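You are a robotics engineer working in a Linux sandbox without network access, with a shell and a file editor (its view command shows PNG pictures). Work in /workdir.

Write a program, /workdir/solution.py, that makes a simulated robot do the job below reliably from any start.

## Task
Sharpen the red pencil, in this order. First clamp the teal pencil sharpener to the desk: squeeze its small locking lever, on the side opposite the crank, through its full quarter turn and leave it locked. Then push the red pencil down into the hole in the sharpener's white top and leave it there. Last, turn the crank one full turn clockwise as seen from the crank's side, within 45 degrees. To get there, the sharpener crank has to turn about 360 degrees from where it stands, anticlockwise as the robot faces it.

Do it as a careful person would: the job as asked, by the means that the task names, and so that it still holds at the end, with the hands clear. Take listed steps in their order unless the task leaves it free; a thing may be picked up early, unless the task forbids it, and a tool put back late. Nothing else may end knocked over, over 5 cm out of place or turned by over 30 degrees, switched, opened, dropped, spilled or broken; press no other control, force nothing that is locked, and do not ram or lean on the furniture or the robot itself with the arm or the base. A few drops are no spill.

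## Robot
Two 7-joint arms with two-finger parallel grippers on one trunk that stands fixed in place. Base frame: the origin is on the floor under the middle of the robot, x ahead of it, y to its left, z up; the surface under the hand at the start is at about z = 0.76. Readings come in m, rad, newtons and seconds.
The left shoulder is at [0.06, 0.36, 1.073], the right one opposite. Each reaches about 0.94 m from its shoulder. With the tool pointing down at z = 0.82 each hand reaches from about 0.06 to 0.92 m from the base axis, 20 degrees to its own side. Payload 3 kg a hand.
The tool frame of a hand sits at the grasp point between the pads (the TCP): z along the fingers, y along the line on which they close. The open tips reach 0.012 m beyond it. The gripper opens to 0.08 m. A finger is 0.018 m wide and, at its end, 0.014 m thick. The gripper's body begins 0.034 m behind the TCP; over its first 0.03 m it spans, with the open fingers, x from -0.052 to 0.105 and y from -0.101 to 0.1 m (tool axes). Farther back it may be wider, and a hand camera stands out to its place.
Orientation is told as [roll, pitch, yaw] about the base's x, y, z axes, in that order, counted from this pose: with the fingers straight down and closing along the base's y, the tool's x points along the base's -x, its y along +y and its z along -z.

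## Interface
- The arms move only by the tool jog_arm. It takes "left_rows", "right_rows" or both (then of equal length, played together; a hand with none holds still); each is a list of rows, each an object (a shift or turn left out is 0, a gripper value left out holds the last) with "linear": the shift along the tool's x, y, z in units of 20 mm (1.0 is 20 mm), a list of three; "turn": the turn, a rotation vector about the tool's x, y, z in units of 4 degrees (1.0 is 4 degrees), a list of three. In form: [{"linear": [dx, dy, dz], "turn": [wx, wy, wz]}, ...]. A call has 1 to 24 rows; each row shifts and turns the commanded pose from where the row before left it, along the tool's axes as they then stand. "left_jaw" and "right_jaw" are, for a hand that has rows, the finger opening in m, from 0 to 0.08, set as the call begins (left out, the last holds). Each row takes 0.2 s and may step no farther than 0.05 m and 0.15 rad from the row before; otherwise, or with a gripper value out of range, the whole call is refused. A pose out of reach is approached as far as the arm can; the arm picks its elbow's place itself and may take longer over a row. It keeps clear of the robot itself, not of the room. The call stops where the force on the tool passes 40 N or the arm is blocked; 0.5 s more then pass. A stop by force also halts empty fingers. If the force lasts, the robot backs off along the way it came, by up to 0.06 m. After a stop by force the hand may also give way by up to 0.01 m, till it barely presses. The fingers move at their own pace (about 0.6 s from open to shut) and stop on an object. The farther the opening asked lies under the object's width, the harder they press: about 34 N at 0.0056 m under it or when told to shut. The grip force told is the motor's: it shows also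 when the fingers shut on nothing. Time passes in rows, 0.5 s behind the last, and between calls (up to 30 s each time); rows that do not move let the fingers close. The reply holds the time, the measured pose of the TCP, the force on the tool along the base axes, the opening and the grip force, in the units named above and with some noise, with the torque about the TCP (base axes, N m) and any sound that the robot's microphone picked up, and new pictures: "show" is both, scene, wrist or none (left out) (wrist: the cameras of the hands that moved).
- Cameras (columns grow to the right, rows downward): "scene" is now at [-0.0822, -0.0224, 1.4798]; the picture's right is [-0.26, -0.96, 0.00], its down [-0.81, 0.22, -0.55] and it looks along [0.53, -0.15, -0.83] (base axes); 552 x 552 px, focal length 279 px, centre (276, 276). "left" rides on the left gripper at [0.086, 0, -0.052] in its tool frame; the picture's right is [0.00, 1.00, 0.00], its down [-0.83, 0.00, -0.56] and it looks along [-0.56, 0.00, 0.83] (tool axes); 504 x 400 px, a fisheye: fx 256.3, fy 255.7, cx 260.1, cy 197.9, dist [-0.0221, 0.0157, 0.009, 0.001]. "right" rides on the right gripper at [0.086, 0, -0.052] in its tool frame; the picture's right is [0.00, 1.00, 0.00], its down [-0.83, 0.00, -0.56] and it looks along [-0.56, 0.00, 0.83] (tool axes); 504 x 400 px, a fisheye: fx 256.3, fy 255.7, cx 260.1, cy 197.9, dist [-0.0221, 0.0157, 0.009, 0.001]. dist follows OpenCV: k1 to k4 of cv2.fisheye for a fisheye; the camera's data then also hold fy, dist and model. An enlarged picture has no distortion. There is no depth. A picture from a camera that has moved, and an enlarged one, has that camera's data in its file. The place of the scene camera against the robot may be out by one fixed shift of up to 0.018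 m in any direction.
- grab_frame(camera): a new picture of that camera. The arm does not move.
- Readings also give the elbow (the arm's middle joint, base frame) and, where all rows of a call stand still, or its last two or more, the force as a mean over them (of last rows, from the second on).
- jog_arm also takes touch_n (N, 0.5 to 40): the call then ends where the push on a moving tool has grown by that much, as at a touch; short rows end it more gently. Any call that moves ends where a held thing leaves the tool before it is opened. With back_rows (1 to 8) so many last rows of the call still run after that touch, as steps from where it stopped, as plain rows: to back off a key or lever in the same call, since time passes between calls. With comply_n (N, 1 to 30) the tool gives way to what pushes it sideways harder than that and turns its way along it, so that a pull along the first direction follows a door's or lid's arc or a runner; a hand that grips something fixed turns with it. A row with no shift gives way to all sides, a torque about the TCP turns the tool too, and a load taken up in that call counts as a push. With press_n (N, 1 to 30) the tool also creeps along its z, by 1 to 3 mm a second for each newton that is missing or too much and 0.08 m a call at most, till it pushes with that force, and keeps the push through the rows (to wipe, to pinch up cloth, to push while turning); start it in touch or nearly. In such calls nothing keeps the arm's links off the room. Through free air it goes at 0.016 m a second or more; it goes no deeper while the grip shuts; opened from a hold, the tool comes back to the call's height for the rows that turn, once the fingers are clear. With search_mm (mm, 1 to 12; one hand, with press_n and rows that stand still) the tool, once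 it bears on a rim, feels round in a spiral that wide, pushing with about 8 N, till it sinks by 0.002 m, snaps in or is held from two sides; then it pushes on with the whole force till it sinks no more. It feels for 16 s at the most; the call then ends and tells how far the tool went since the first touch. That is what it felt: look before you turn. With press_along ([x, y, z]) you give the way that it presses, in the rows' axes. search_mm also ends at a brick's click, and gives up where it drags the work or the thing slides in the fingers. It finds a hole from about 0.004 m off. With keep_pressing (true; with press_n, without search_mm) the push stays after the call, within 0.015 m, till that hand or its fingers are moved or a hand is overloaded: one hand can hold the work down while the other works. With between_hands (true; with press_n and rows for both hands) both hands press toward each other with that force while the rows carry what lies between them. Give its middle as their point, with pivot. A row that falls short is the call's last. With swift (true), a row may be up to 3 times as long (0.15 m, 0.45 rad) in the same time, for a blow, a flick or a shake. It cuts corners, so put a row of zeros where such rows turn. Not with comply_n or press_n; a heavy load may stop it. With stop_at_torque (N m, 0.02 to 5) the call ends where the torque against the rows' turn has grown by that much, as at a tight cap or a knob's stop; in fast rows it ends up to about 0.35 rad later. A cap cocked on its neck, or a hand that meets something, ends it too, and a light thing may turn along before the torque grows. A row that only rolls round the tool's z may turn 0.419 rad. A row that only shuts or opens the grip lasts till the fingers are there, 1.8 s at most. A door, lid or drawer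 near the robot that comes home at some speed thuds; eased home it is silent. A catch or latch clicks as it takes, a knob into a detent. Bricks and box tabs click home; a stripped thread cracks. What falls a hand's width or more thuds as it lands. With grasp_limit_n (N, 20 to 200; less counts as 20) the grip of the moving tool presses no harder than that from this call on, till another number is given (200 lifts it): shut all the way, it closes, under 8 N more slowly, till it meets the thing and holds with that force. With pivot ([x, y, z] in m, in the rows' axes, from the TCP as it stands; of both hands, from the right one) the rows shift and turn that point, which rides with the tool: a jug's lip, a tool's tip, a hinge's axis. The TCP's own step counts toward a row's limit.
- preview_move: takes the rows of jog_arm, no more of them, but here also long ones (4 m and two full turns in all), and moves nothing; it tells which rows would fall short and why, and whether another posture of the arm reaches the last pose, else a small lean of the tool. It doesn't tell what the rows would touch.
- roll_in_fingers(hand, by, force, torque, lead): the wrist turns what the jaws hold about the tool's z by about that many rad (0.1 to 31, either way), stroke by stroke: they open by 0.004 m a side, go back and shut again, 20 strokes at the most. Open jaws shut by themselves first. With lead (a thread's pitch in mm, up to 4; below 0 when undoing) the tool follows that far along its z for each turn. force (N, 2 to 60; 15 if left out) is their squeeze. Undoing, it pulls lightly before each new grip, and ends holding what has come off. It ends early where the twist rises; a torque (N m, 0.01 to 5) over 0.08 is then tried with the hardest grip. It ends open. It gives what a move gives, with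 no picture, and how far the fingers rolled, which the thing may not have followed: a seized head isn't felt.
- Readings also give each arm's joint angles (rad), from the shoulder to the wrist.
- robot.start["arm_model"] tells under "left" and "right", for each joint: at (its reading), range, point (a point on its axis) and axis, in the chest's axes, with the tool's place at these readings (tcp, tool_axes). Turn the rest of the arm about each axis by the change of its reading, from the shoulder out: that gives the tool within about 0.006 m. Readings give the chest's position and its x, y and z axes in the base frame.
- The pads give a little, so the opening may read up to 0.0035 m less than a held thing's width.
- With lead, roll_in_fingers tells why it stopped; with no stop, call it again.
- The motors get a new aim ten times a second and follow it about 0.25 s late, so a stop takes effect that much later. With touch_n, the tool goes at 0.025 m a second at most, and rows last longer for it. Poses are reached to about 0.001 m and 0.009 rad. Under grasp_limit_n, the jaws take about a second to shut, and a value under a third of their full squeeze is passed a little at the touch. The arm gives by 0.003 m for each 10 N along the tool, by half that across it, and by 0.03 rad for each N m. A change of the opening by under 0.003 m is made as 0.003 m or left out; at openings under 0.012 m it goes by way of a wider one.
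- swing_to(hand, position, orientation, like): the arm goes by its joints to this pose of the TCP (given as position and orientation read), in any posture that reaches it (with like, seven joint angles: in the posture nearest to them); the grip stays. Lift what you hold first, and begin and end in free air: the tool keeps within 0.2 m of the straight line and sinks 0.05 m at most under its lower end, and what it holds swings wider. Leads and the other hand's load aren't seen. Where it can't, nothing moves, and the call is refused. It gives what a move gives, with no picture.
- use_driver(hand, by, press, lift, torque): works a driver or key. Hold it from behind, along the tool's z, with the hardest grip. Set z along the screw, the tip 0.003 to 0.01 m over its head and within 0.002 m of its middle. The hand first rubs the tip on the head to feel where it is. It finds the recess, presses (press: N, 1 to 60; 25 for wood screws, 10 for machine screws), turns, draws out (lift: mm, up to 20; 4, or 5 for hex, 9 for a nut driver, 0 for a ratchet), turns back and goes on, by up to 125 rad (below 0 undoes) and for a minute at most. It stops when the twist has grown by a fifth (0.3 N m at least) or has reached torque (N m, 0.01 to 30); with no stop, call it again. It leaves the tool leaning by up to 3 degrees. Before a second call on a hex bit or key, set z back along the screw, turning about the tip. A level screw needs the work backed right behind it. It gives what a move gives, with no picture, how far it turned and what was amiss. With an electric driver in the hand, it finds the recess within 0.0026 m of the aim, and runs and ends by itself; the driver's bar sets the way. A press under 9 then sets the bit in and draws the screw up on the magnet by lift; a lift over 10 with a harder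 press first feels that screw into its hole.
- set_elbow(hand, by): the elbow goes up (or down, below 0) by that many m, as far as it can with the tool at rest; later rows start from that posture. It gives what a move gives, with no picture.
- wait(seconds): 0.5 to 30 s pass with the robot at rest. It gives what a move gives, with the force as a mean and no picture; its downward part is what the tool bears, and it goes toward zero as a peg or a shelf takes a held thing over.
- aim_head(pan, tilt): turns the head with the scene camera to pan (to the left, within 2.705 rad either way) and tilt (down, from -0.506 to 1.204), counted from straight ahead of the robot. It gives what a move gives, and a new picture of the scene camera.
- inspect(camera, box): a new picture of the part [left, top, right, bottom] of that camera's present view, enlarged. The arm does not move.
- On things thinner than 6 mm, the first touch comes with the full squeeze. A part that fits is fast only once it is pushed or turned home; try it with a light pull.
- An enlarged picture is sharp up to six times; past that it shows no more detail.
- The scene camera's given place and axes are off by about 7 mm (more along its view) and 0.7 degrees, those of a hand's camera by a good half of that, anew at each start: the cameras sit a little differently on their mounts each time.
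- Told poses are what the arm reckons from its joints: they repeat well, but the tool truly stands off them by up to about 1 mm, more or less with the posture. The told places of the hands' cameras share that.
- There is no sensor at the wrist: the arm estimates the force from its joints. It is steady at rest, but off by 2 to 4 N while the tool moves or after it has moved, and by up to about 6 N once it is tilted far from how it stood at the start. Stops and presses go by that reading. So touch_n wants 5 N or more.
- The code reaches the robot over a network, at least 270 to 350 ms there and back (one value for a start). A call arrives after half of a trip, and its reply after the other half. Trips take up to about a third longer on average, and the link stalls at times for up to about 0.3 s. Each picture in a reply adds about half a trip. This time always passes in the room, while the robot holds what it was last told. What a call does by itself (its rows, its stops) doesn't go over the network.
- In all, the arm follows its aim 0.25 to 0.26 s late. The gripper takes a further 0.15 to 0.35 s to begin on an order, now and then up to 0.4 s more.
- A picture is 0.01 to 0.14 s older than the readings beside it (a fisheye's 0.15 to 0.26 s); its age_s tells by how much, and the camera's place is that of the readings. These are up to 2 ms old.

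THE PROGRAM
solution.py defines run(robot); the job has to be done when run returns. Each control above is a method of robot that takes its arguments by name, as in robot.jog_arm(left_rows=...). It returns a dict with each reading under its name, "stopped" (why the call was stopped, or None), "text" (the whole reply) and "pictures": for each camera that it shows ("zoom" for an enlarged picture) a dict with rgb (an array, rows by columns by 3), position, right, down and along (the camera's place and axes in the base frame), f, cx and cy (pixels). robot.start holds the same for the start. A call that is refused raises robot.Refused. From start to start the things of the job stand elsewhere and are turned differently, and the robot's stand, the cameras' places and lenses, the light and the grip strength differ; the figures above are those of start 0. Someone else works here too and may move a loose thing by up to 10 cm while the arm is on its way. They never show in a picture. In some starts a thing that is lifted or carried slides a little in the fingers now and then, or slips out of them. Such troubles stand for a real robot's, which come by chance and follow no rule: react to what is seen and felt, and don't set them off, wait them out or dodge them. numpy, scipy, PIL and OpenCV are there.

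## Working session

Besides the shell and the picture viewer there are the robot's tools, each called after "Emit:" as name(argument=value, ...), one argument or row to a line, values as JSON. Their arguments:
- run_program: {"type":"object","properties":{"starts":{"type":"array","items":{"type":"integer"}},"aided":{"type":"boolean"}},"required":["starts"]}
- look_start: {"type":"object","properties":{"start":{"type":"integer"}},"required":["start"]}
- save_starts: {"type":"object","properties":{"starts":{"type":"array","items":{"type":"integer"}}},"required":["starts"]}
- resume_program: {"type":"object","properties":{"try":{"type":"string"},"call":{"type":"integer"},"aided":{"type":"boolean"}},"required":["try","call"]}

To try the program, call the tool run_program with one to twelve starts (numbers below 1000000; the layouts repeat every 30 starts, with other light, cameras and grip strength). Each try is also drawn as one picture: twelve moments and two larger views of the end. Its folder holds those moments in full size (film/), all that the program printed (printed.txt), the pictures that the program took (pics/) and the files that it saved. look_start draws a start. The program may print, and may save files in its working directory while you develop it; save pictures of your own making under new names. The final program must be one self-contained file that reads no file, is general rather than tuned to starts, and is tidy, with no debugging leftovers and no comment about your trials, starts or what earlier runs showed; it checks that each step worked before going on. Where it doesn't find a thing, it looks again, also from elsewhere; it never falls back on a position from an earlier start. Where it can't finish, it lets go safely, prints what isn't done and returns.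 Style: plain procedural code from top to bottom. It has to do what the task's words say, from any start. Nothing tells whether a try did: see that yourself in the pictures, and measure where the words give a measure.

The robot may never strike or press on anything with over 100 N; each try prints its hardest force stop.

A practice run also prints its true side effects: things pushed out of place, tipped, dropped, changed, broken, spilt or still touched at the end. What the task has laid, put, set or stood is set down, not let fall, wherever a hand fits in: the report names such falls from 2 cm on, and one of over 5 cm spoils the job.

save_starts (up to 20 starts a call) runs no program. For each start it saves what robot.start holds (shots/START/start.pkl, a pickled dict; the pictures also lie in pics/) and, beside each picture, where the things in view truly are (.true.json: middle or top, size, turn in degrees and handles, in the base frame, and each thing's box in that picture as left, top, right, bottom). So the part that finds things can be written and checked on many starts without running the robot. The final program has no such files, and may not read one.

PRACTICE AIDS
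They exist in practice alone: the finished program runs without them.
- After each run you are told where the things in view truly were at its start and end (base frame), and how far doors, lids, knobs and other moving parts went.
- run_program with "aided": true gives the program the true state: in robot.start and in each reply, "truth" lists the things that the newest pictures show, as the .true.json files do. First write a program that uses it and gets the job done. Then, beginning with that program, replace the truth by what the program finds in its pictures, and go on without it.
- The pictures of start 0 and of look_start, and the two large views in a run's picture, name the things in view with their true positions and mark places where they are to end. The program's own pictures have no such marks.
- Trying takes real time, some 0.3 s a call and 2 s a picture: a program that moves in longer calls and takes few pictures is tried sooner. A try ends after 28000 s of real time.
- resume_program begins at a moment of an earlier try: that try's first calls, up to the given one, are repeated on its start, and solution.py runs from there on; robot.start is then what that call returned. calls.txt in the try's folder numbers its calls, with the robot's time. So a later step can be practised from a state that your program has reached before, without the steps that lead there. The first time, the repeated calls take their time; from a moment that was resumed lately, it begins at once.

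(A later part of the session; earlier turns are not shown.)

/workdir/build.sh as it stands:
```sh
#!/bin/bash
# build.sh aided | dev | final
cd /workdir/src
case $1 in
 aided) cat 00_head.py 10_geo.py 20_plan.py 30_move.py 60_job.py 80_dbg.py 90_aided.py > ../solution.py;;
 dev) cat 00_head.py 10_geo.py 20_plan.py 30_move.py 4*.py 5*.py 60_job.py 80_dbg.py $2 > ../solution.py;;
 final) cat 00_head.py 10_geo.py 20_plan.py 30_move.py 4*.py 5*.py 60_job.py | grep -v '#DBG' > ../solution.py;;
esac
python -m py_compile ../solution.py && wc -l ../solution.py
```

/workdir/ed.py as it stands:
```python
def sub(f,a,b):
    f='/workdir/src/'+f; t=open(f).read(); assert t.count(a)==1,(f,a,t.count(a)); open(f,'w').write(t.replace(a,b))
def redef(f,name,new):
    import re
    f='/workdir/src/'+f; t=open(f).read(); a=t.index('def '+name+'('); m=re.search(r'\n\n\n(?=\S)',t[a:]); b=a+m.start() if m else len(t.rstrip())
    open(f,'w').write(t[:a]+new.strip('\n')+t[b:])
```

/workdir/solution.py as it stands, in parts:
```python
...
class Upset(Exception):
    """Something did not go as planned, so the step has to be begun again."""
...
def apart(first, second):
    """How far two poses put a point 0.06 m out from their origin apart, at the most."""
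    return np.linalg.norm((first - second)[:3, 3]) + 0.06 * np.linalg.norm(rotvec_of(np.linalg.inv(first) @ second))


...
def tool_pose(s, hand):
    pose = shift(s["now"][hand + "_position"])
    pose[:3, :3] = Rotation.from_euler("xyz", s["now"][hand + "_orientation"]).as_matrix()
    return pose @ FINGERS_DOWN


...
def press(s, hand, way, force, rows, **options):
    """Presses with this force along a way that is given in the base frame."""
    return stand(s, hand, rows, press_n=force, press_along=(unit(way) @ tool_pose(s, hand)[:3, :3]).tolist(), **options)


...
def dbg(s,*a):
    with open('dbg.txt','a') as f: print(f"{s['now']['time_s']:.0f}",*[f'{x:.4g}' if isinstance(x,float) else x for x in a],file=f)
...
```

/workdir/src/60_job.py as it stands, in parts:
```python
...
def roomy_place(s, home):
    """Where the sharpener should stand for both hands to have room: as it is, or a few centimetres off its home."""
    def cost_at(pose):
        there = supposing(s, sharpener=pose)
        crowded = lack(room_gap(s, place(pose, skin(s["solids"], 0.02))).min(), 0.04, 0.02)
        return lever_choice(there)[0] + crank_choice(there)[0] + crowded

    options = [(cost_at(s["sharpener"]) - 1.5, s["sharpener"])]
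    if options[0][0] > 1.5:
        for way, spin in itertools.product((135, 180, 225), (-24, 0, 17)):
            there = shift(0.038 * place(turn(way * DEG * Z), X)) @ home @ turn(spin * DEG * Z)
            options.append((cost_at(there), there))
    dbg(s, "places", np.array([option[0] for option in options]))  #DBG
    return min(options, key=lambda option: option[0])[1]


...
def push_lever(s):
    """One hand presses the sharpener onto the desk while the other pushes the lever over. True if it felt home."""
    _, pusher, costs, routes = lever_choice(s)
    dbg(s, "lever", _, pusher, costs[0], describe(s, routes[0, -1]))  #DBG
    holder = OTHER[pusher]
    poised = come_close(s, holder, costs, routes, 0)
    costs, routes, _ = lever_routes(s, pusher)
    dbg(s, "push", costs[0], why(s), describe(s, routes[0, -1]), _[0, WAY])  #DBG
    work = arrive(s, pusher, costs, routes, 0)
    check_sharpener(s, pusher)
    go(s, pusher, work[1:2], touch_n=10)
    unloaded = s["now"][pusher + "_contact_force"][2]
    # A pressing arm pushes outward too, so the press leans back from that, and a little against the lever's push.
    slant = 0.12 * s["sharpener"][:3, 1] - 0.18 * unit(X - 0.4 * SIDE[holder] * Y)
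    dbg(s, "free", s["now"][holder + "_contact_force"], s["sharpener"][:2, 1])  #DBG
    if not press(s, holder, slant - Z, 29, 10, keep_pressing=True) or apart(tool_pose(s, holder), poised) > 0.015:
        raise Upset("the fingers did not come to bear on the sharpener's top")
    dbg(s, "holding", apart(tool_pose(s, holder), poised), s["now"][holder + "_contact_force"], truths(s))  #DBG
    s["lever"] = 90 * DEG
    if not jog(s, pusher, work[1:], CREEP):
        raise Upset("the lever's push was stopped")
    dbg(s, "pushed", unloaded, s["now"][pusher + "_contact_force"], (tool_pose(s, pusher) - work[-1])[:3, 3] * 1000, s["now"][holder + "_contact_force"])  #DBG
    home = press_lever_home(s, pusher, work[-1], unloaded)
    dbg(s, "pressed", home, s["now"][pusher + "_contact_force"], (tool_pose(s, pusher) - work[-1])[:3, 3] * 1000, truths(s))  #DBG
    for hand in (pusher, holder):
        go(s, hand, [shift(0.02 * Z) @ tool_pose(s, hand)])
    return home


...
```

```bash
cd /workdir; cut -c1-260 runs/040_start270/dbg.txt | grep -v "^.*stroke" | head -70
```

```text
28 park left [0.01 0.06 0.11 0.16 0.21 0.26] [0.01]
52 park right [0.01 0.06 0.11 0.16 0.21 0.26] [0.01]
56 spot [617.82 -71.55] [-0.26  0.65  0.68  0.77  0.68  0.71]
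72 park left [0.   0.05 0.11 0.16 0.25 0.25] [0.01]
87 park right [0.04 0.06 0.13 0.26 0.56 0.25] [0.01]
90 measured [617.4  -71.86] err  lever 0 crank 0.6252 q [0.73 0.78 0.79 0.82 0.79 0.8 ] [] [ 2.32 -0.44  1.7  -1.03 -1.82 -0.44]
90 places [3.28 3.71 4.33 3.28 3.51 3.54 2.79 3.43 3.81 4.32]
90 move left 0.7222 z[ 0.26 -0.   -0.97] yaw-19
127 arrived left [ 0.82  0.51 -0.15  1.85 -0.03  0.54  0.39] off 0.007154 [ 0.19 -0.06 -0.06]
127 stayed 0.70820045 [0.44 0.75 0.17]
129 stayed 0.677955 [0.31 0.93 0.01]
138 moved [0.0, 1.9, -1.5] []
142 park left [0.   0.05 0.1  0.16 0.25 0.25] [0.01]
148 swing left [ 0.72 -0.85 -0.45  2.61 -0.34  1.34  0.5 ]
159 park left [0.01 0.06 0.11 0.17 0.32 0.26] [0.01]
173 park right [0.08 0.07 0.18 0.34 0.93 0.25] [0.01]
178 swing right [ 0.24 -0.8  -0.35  2.61 -0.26  1.31  0.05]
180 measured [579.56 -72.28] err  lever 0 crank 0.5944 q [0.76 0.79 0.79 0.83 0.83 0.79] [] [ 2.58 -0.93  1.61 -0.73 -2.17 -0.62]
180 lever 1.081 right 0 z[-0.43 -0.75 -0.5 ] yaw-122
198 arrived left [ 0.72  0.67 -0.35  1.61  1.27  1.45 -2.28] off 0.02499 [-0.25 -0.24  0.11]
198 stayed 0.7515168 [ 0.49 -2.84  2.81]
200 stayed 0.8110018 [ 0.47 -1.69  2.41]
202 push 1.659 lim0.2 arm1.0 z[ 0.56  0.04 -0.83] yaw30 [-0.27  0.5   0.88  2.32 -1.77  0.6   1.46]
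210 arrived right [-0.2   0.46  0.81  2.31 -1.76  0.56  1.47] off 0.072 [-0.4   0.1   0.04]
210 stayed 0.8361881 [0.18 0.12 0.83]
212 free [-2.2, -0.9, 2.0] [0.03 1.  ]
214 stopped left stopped in row 2 (left hand): the force on the tool passed its limit at 40 N (the readings are from after the stop); the commanded pose is now the measured one [-2.5, -0.2, 3.0]
214 SETBACK the fingers did not come to bear on the sharpener's top
216 park right [    0.56     0.71     0.9      1.21 13148.86     0.53] [0.17]
224 park left [0.01 0.06 0.11 0.16 0.21 0.26] [0.01]
238 park left [0.   0.05 0.1  0.16 0.3  0.25] [0.01]
243 swing left [ 0.81 -0.9  -0.52  2.61 -0.41  1.37  0.55]
255 park right [0.07 0.07 0.18 0.34 0.91 0.25] [0.01]
260 measured [579.74 -71.89] err  lever 0 crank 0.0662 q [0.76 0.8  0.79 0.83 0.83 0.79] [] [ 2.61 -0.57  1.59 -0.99 -1.99 -0.71]
260 lever 1.032 right 0 z[-0.43 -0.75 -0.5 ] yaw-122
277 arrived left [ 0.36  0.64  0.11  1.63  1.04  1.27 -2.21] off 0.06624 [-0.02 -0.53 -0.99]
277 stayed 0.7843771 [ 0.62 -3.38  3.33]
280 stayed 0.79721516 [ 1.11 -2.3   2.79]
282 push 1.586 lim0.2 arm1.0 z[ 0.56  0.04 -0.83] yaw30 [ 0.2   0.36  0.38  2.3  -1.68  0.39  1.5 ]
290 arrived right [ 0.21  0.36  0.38  2.3  -1.68  0.4   1.51] off 0.007303 [-0.63  0.94 -0.16]
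290 stayed 0.8327798 [0.14 0.04 0.64]
292 free [-0.6, -0.6, 2.2] [0.03 1.  ]
295 holding 0.004374 [0.2, -2.9, 29.1] []
300 pushed 0.9 [0.6, 2.7, 8.5] [-1.7   0.7   1.69] [0.8, -4.1, 28.4]
300 press 7.6 1.686
302 press 7.9 0.5856
303 press 9.7 -0.2144
304 press 12.7 -0.3144
305 press 15.4 -0.3144
306 press 17.9 -0.4144
306 pressed True [-0.4, 1.2, 18.8] [-1.7   0.8  -0.41] []
311 park right [    0.66     0.54     6.2      1.41 12894.49     0.59] [0.01]
318 park left [0.01 0.06 0.11 0.16 0.21 0.26] [0.01]
332 park left [0.01 0.06 0.11 0.17 0.32 0.26] [0.01]
346 park right [0.07 0.07 0.17 0.33 0.89 0.25] [0.01]
352 swing right [ 0.43 -0.87 -0.5   2.61 -0.38  1.35  0.18]
353 measured [579.41 -72.07] err  lever 88.21 crank -0.1349 q [0.76 0.8  0.8  0.82 0.82 0.8 ] [] [ 2.65 -0.82  1.68 -1.02 -2.37 -0.61]
353 nudge left 0.7656 z[-0.25 -0.43 -0.87] yaw-121
367 arrived left [ 0.77  0.62 -0.34  1.67  0.83  1.1  -2.12] off 0.03048 [ 0.39 -0.37  0.71]
371 nudged 0.1894 1.518
372 nudged 0.6351 3.097
373 nudged 0.3937 4.036
374 nudged 2.73 4.723
375 nudged 5.467 4.809
376 nudged 9.422 4.946
380 park left [0.   0.06 0.11 0.16 0.21 0.26] [0.01]
385 guess scene [407.5   90.75]
391 close left 0 31.806843 [407.06  76.89] [(130.0, np.float64(129.5)), -31.806842803955078]
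391 park left [0.06 0.06 0.29 0.4  1.45 0.25] [0.01]
394 pick left [0.04 0.   0.01] 0 0.02409 | 0.01414
```

```bash
cd /workdir; cut -c1-260 runs/040_start313/dbg.txt | grep -v "^.*stroke" | head -40; grep -c swing runs/040*/dbg.txt; grep -h REFUSED runs/040*/dbg.txt
```

```text
28 park left [0.01 0.06 0.11 0.16 0.21 0.26] [0.01]
51 park right [0.01 0.06 0.11 0.16 0.21 0.26] [0.01]
54 spot [602.27 -16.92] [0.68 0.52 0.58 0.45 0.71 0.72]
70 park left [0.01 0.06 0.11 0.17 0.35 0.26] [0.01]
83 park right [0.04 0.06 0.13 0.25 0.51 0.25] [0.01]
88 measured [602.96 -20.97] err  lever 0 crank -1.496 q [0.57 0.58 0.67 0.87 0.83 0.83] [] [-1.04  0.4  -0.3  -0.08 -1.37  0.08]
88 places [1.91 1.5  2.35 1.04 1.21 2.44 1.01 1.64 2.64 1.27]
88 move left 0.7231 z[-0.26  0.   -0.97] yaw175
126 arrived left [ 0.88  0.42 -0.25  2.   -0.08  0.51 -2.5 ] off 0.03319 [ 0.11  0.32 -0.06]
126 stayed 0.6265755 [ 0.21  0.35 -0.06]
129 stayed 0.5985762 [ 0.74  0.35 -0.3 ]
137 moved [-0.7, 0.6, -1.0] []
142 park left [0.01 0.05 0.11 0.17 0.29 0.26] [0.01]
150 swing left [ 0.6  -0.81 -0.35  2.61 -0.26  1.32  0.42]
161 park left [0.02 0.06 0.12 0.19 0.56 0.26] [0.01]
173 park right [0.07 0.07 0.18 0.32 0.8  0.25] [0.01]
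178 swing right [ 0.42 -0.85 -0.48  2.6  -0.36  1.35  0.17]
180 measured [565.11 -20.65] err  lever 0 crank -1.844 q [0.53 0.52 0.64 0.81 0.81 0.81] [] [-0.99  0.45 -0.33 -0.04 -1.57 -0.03]
180 lever 0.942 left 0.05155 z[-0.5   0.   -0.87] yaw12
196 arrived right [ 0.17  0.27  0.37  2.23 -0.99  0.28  1.21] off 0.04242 [ 0.63 -0.53  0.01]
196 stayed 0.8028309 [-2.93 -0.33 -2.29]
199 stayed 0.80783224 [-1.73  0.18 -1.62]
201 push 1.092 deskB0.3 arm0.5 z[ 0.68  0.39 -0.62] yaw42 [ 0.4   1.04 -0.04  1.09  0.82  1.54  0.85]
208 arrived left [ 0.39  1.04 -0.02  1.09  0.8   1.54  0.86] off 0.01815 [-0.36 -0.27  0.21]
208 stayed 0.6937694 [-1.31 -4.7   0.07]
211 free [0.9, 0.0, 1.0] [ 0.21 -0.98]
214 holding 0.004129 [4.2, 1.9, 29.4] []
219 pushed 0.8 [-6.9, -9.9, 7.8] [-3.6  -5.86  4.82] [0.9, 8.9, 27.9]
219 press 7 4.82
220 press 7.7 3.72
221 press 8.1 1.92
222 press 8.3 1.52
223 press 9.2 -0.08003
224 press 9.5 -0.78
225 press 12.1 -1.18
226 press 14.9 -1.38
227 press 17.2 -1.48
227 pressed True [-10.4, -6.3, 18.0] [-3.   -4.56 -1.48] []
233 park left [0.06 0.06 0.11 1.85 0.21 0.26] [0.01]
240 park right [0.16 0.13 0.29 0.51 0.94 0.27] [0.01]
runs/040_start270/dbg.txt:6
runs/040_start300/dbg.txt:5
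runs/040_start301/dbg.txt:4
runs/040_start308/dbg.txt:4
runs/040_start313/dbg.txt:5
runs/040_start314/dbg.txt:5
runs/040_start317/dbg.txt:3
runs/040_start321/dbg.txt:4
runs/040_start324/dbg.txt:4
runs/040_start326/dbg.txt:4
runs/040_start327/dbg.txt:3
runs/040_start329/dbg.txt:5
```

```bash
cd /workdir; ls runs/040_start313 runs/040_start313/pics | head -30; cat src/80_dbg.py; head -c 600 runs/040_start313/trace.txt; grep -h "^[0-9]* pushed" runs/03[4-9]*/dbg.txt runs/040*/dbg.txt | awk '{print}' | cut -c1-120 | head -70; grep -l "did not come to bear" runs/03[4-9]*/dbg.txt runs/040*/dbg.txt
```

```text
runs/040_start313:
calls.txt
dbg.txt
film
film.png
p001.pkl
p002.pkl
p003.pkl
p004.pkl
p005.pkl
p006.pkl
p007.pkl
p008.pkl
p009.pkl
p010.pkl
p011.pkl
p012.pkl
p013.pkl
p014.pkl
p015.pkl
p016.pkl
p017.pkl
p018.pkl
p019.pkl
p020.pkl
p021.pkl
p022.pkl
p023.pkl
p024.pkl
p025.pkl
np.set_printoptions(precision=2,suppress=True,linewidth=200)
def dbg(s,*a):
    with open('dbg.txt','a') as f: print(f"{s['now']['time_s']:.0f}",*[f'{x:.4g}' if isinstance(x,float) else x for x in a],file=f)
def why(s):
    return ' '.join(f'{n}{c:.1f}' for n,c in zip('lim elb j3 shp shpB desk deskB arm room roomB'.split(),s['costs'][:,0]) if c>0.15)
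def describe(s,T):
    z=(np.linalg.inv(s['sharpener'])@T)[:3,2]; return f'z{z} yaw{np.degrees(np.arctan2(-T[0,1],T[1,1])):.0f}'
def things(s,name,fresh=True):
    if 'truth' not in s['robot'].start: return []
    if fresh: s['truth']=s['robot'].grab_frame(camera='scene')['truth']
    if fresh is None: s['truth']=s['robot'].start['truth']
    t=s['truth']; t=t['things'] if isinstance(t,dict) else t
    return [x for x in t if x['name']==name]
def red(s,fresh=True):
    return [t for t in things(s,'coloured pencil',fresh) if not(t['yaw']==90 and t['centre'][1]<-0.33 and t['tilt']==0)]
def truths(s,what=''):
    if what: return [(t['centre'],t['yaw'],t['tilt']) for t in red(s)]
    return [t['now'] for k,n in enumerate(('suction lever','sharpener crank')) for t in things(s,n,k==0)]+[(t['centre'],t['yaw'],t['tilt']) for t in things(s,'pencil sharpener',False)]
def keep(s,picture):
    import pickle
    s['n']=s.get('n',0)+1
    pickle.dump(dict(picture,tag=s.get('tag'),truth=s['now'].get('truth'),time=s['now']['time_s']),open(f"p{s['n']:03d}.pkl",'wb'))
dbg_list=[]
def sounds(s,reply):
    for l in reply['text'].split('\n'):
        if any(w in l.lower() for w in('sound','click','thud','heard')): dbg(s,'SOUND',l)
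    if 'left_position' in reply:
        with open('trace.txt','a') as f:
            print(reply['time_s'],*[f"| {np.array(reply[h+'_position'])*1000} {np.degrees(reply[h+'_orientation']).round(1)} F{reply[h+'_contact_force']} T{reply[h+'_ft_torque']} w{reply[h+'_grip_width']} J{reply[h+'_joint angles']}" for h in SIDE],'|',reply['stopped'],file=f)

def measured(s,q):
    t=things(s,'sharpener hole') or things(s,'pencil sharpener',False); e=''
    if t:
        T=shift([*t[0].get('top',t[0].get('centre'))[:2],.76])@turn((t[0]['yaw']-90)*DEG*Z)
        e=np.r_[(s['sharpener']-T)[:2,3]*1000,np.degrees(rotvec_of(np.linalg.inv(T)@s['sharpener'])[2])]
    dbg(s,'measured',s['sharpener'][:2,3]*1000,'err',e,'lever',s['lever']/DEG,'crank',s['crank']/DEG,'q',np.array(q),truths(s)[:2],np.r_[s['offsets']['left'],s['offsets']['right']]*1000)
def pencil_error(s,P):
    if P is None: return None
    t=red(s)
    if not t: return P[:2,3]*1000
    T=shift([*t[0]['centre'][:2],.764])@turn(t[0]['yaw']*DEG*Z); D=np.linalg.inv(T)@P
    return np.r_[D[:2,3]*1000,np.degrees(rotvec_of(D)[2])]
def held_error(s,P):
    t=red(s); tilt=np.degrees(np.arccos(np.clip(-P[2,0],-1,1)))
    if not t: return np.r_[P[:3,3]*1000,tilt]
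    return np.r_[(P[:3,3]-t[0]['centre'])*1000,tilt,90-t[0]['tilt']]
2.6 | [ 379.9  310.3 1119.9] [0.  0.  0.1] F[-0.9, -1.0, 0.2] T[0.15, -0.14, -0.08] w0.08 J[0.079, -0.754, 0.063, 2.618, 0.045, 1.276, 0.112] | [ 585.9 -287.5 1076.8] [-0.1  0.   0.1] F[1.5, 0.8, 0.6] T[-0.09, 0.03, 0.01] w0.08 J[0.091, -0.052, 0.047, 2.117, 0.002, 1.079, 0.133] | None
4.9 | [ 381.4  309.8 1120.3] [-0.1  0.   0. ] F[-0.9, 0.2, -1.2] T[0.03, -0.06, -0.15] w0.08 J[0.079, -0.749, 0.063, 2.615, 0.045, 1.276, 0.112] | [ 380.3 -420.  1119.4] [ 0.1 -0.1  0.1] F[2.4, 1.0, 0.2] T[-0.22, 0.25, -0.01] w0.08 J[-0.044, -0.752, -0.119, 2.616, -0.084, 1.272, -0.108] | None
6.2 | [ 381.1  309219 pushed 0.5 [-2.1, -7.1, 5.8] [ 2.19 -2.49  4.11] [4.8, 1.2, 27.6]
130 pushed 0.7 [-1.5, 2.0, 3.0] [-1.    1.67  1.89] [-5.0, -1.5, 31.1]
130 pushed 1.9 [-0.4, -8.2, 8.7] [-0.36 -4.18  2.75] [2.6, 5.5, 27.5]
130 pushed 3 [-1.9, -0.9, 8.0] [ 1.3  -1.26  3.52] [-0.4, 0.5, 29.4]
133 pushed 1 [0.7, -0.6, 4.7] [0.18 0.19 2.62] [-4.4, -2.5, 29.3]
133 pushed 1.2 [-4.5, -7.4, 8.3] [ 0.07 -3.5   2.02] [6.5, -0.3, 27.8]
257 pushed 2.1 [-5.1, 2.8, 7.1] [-0.69  0.4   1.71] [5.5, -3.2, 28.0]
182 pushed 1.6 [-4.5, 4.3, 9.8] [-2.51  2.66  4.61] [3.0, -0.1, 29.6]
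211 pushed -1.4 [4.8, 5.0, 6.1] [2.27 3.24 4.31] [-5.1, -5.0, 29.3]
131 pushed 1 [0.1, 1.5, 3.1] [-0.59 -0.21  1.22] [-6.0, 0.5, 29.4]
268 pushed -1.5 [-7.4, 5.5, 2.8] [-3.47  2.34  4.62] [0.4, -2.8, 27.9]
216 pushed 1.8 [-3.9, 4.4, 5.9] [-2.91  2.69  2.32] [1.2, -3.5, 28.6]
126 pushed -0.1 [1.5, 3.7, 4.6] [0.88 1.7  2.61] [-1.2, 2.5, 29.1]
210 pushed 0.1 [1.2, -0.6, 6.4] [-0.11 -0.15  2.82] [0.6, 2.4, 29.4]
133 pushed 1.4 [-4.4, -0.1, 5.0] [-0.66 -0.78  2.26] [1.8, -1.6, 29.8]
133 pushed 1.7 [-2.0, 1.8, 4.0] [-1.05  0.12  1.76] [2.8, -3.9, 28.1]
130 pushed 2.6 [-1.8, 0.3, 4.5] [-0.28 -0.2   1.42] [-2.3, -1.0, 30.0]
217 pushed -1.3 [-2.1, 0.5, 1.4] [0.07 0.   1.61] [1.8, -4.8, 28.8]
135 pushed -1.3 [-2.7, -1.5, 0.0] [-0.81 -0.23  0.82] [2.5, -3.1, 28.7]
213 pushed -1.2 [-1.8, 0.6, 2.5] [-0.13 -0.01  2.02] [-4.3, 2.5, 29.5]
128 pushed 1.3 [1.8, -7.8, 8.2] [ 1.15 -2.45  4.96] [0.2, -1.2, 31.0]
131 pushed 1.1 [2.7, 2.0, 6.8] [2.15 1.95 3.11] [-9.6, -0.5, 30.6]
128 pushed 1.3 [5.1, 3.0, 7.7] [1.8  2.88 4.81] [-6.5, -0.4, 29.8]
127 pushed 0.5 [-5.1, -4.5, 11.2] [ 1.11 -3.84  4.52] [10.2, 0.1, 28.3]
131 pushed -1 [4.3, -1.5, 4.3] [ 1.52 -0.81  2.36] [-2.8, 0.1, 29.1]
131 pushed 3.2 [-0.9, 2.2, 4.9] [-2.05  2.23  1.52] [-3.6, -0.6, 28.7]
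133 pushed 3 [-0.5, -0.3, 4.7] [ 0.5  -1.01  2.62] [5.2, 1.0, 28.4]
127 pushed 2.3 [1.2, 5.5, 10.4] [-2.02  3.03  5.39] [-9.2, -3.2, 30.8]
125 pushed -0.4 [-1.5, 1.3, 3.5] [-1.35 -1.61  2.62] [-1.8, -1.5, 31.3]
130 pushed 3.6 [0.6, 0.2, 8.7] [ 0.31 -0.12  3.92] [-4.6, 3.5, 28.0]
128 pushed 1.2 [-1.2, 1.2, 5.5] [-0.46 -0.12  2.69] [7.5, -1.8, 29.1]
133 pushed 0.2 [-3.7, 1.8, 5.5] [-0.63  0.07  2.71] [3.6, -4.5, 28.8]
220 pushed 0.7 [1.4, -2.6, 2.2] [-0.13 -0.37  0.72] [4.1, -1.0, 28.8]
181 pushed 0.1 [-2.2, 3.4, 4.2] [ 0.67 -0.87  3.02] [4.0, -1.8, 29.9]
130 pushed -0.5 [-6.0, 2.2, 5.0] [-2.27  2.88  2.66] [5.8, -5.8, 27.4]
132 pushed -1 [-1.1, -2.7, 3.8] [ 0.68 -1.49  2.02] [8.2, -0.3, 27.7]
143 pushed 2.3 [-0.6, 3.7, 5.1] [-0.57  1.69  2.91] [-4.2, -4.1, 28.1]
142 pushed 0.2 [-6.2, 0.3, 4.1] [-1.39  2.53  3.46] [3.2, -3.4, 28.9]
226 pushed 0.7 [1.3, 1.4, 6.8] [-1.39  1.21  2.69] [-0.2, -6.2, 28.7]
217 pushed 0.1 [-3.9, -0.1, 3.4] [-1.34  1.24  1.96] [4.9, 0.2, 28.7]
139 pushed 1.2 [-0.7, -3.1, 4.5] [-0.05 -0.44  1.93] [0.0, 1.8, 28.8]
139 pushed 0.2 [-0.2, 6.9, 4.5] [-1.85  4.09  3.91] [-4.9, -2.4, 28.9]
149 pushed 3.6 [-0.2, 4.1, 7.6] [0.39 1.22 3.39] [-6.7, -1.5, 30.1]
143 pushed -2.3 [0.1, -3.7, 2.5] [-0.06 -0.98  1.35] [5.2, 3.0, 28.2]
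138 pushed 1.4 [-5.2, 5.8, 6.8] [-2.58  3.68  2.26] [2.4, -5.9, 29.3]
136 pushed 4 [-1.6, -0.2, 5.1] [-0.27 -0.11  1.56] [7.4, -1.3, 27.8]
135 pushed 0.3 [1.6, 10.3, 5.7] [1.3  4.04 3.96] [-8.4, -5.8, 29.4]
284 pushed 2.2 [0.6, 2.4, 3.7] [-0.47  0.62  1.82] [-1.7, 0.4, 31.2]
300 pushed 0.9 [0.6, 2.7, 8.5] [-1.7   0.7   1.69] [0.8, -4.1, 28.4]
288 pushed 0.9 [-2.5, 4.5, 5.7] [-1.86  0.83  1.49] [0.0, -2.0, 28.9]
227 pushed 2.1 [3.7, -7.5, 6.4] [ 0.11 -3.81  5.46] [-2.2, 4.0, 29.0]
226 pushed 1.5 [3.7, 1.9, 5.8] [1.69 3.1  3.02] [-4.9, -1.9, 29.4]
219 pushed 0.8 [-6.9, -9.9, 7.8] [-3.6  -5.86  4.82] [0.9, 8.9, 27.9]
220 pushed -2.3 [0.2, -3.5, 4.9] [ 1.3  -2.78  4.11] [5.2, 2.0, 29.1]
316 pushed -2.5 [0.9, 0.5, -1.2] [0.38 0.25 0.71] [4.4, 0.4, 28.2]
140 pushed -2.2 [1.0, -3.0, 3.2] [-0.15 -1.55  2.53] [2.3, 1.7, 29.1]
143 pushed 2.1 [-1.9, -4.2, 6.8] [ 0.11 -3.36  3.15] [5.7, 7.3, 28.4]
137 pushed 1.9 [-0.6, -10.4, 10.2] [ 1.07 -3.75  4.32] [9.3, 1.0, 28.8]
144 pushed 1.2 [-0.7, 0.4, 4.3] [-0.99  1.59  2.26] [1.2, -2.4, 30.0]
217 pushed -0.1 [5.1, 7.0, 9.7] [3.55 4.49 4.91] [-5.7, -0.9, 27.9]
230 pushed 2 [-6.0, 10.3, 7.6] [-3.95  3.22  4.02] [0.8, -5.8, 27.6]
runs/040_start270/dbg.txt
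```

```bash
cd /workdir; cat > e6.py <<'E'
from ed import *
sub('60_job.py','''    if not press(s, holder, slant - Z, 29, 10, keep_pressing=True) or apart(tool_pose(s, holder), poised) > 0.015:
        raise Upset("the fingers did not come to bear on the sharpener's top")
''','''    for force in (10, 29):
        if not press(s, holder, slant - Z, force, 8, keep_pressing=True) or apart(tool_pose(s, holder), poised) > 0.015:
            raise Upset("the fingers did not come to bear on the sharpener's top")
        dbg(s, "bearing", apart(tool_pose(s, holder), poised), s["now"][holder + "_contact_force"])  #DBG
''')
sub('60_job.py','''    """Where the sharpener should stand for both hands to have room: as it is, or a few centimetres off its home."""
''','''    """Where the sharpener should stand for both hands to have room: as it is, or a few centimetres off its home.

    The lever's push may turn it further anticlockwise, so it is turned that way less far and less readily.
    """
''')
sub('60_job.py','''options.append((cost_at(there), there))''','''options.append((cost_at(there) + 0.3 * (spin > 0), there))''')
E
python e6.py; ./build.sh dev; grep -n "bearing" -B6 -A3 solution.py
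```

```text
1493 ../solution.py
1233-    # A pressing arm pushes outward too, so the press leans back from that, and a little against the lever's push.
1234-    slant = 0.12 * s["sharpener"][:3, 1] - 0.18 * unit(X - 0.4 * SIDE[holder] * Y)
1235-    dbg(s, "free", s["now"][holder + "_contact_force"], s["sharpener"][:2, 1])  #DBG
1236-    for force in (10, 29):
1237-        if not press(s, holder, slant - Z, force, 8, keep_pressing=True) or apart(tool_pose(s, holder), poised) > 0.015:
1238-            raise Upset("the fingers did not come to bear on the sharpener's top")
1239:        dbg(s, "bearing", apart(tool_pose(s, holder), poised), s["now"][holder + "_contact_force"])  #DBG
1240-    dbg(s, "holding", apart(tool_pose(s, holder), poised), s["now"][holder + "_contact_force"], truths(s))  #DBG
1241-    s["lever"] = 90 * DEG
1242-    if not jog(s, pusher, work[1:], CREEP):
```

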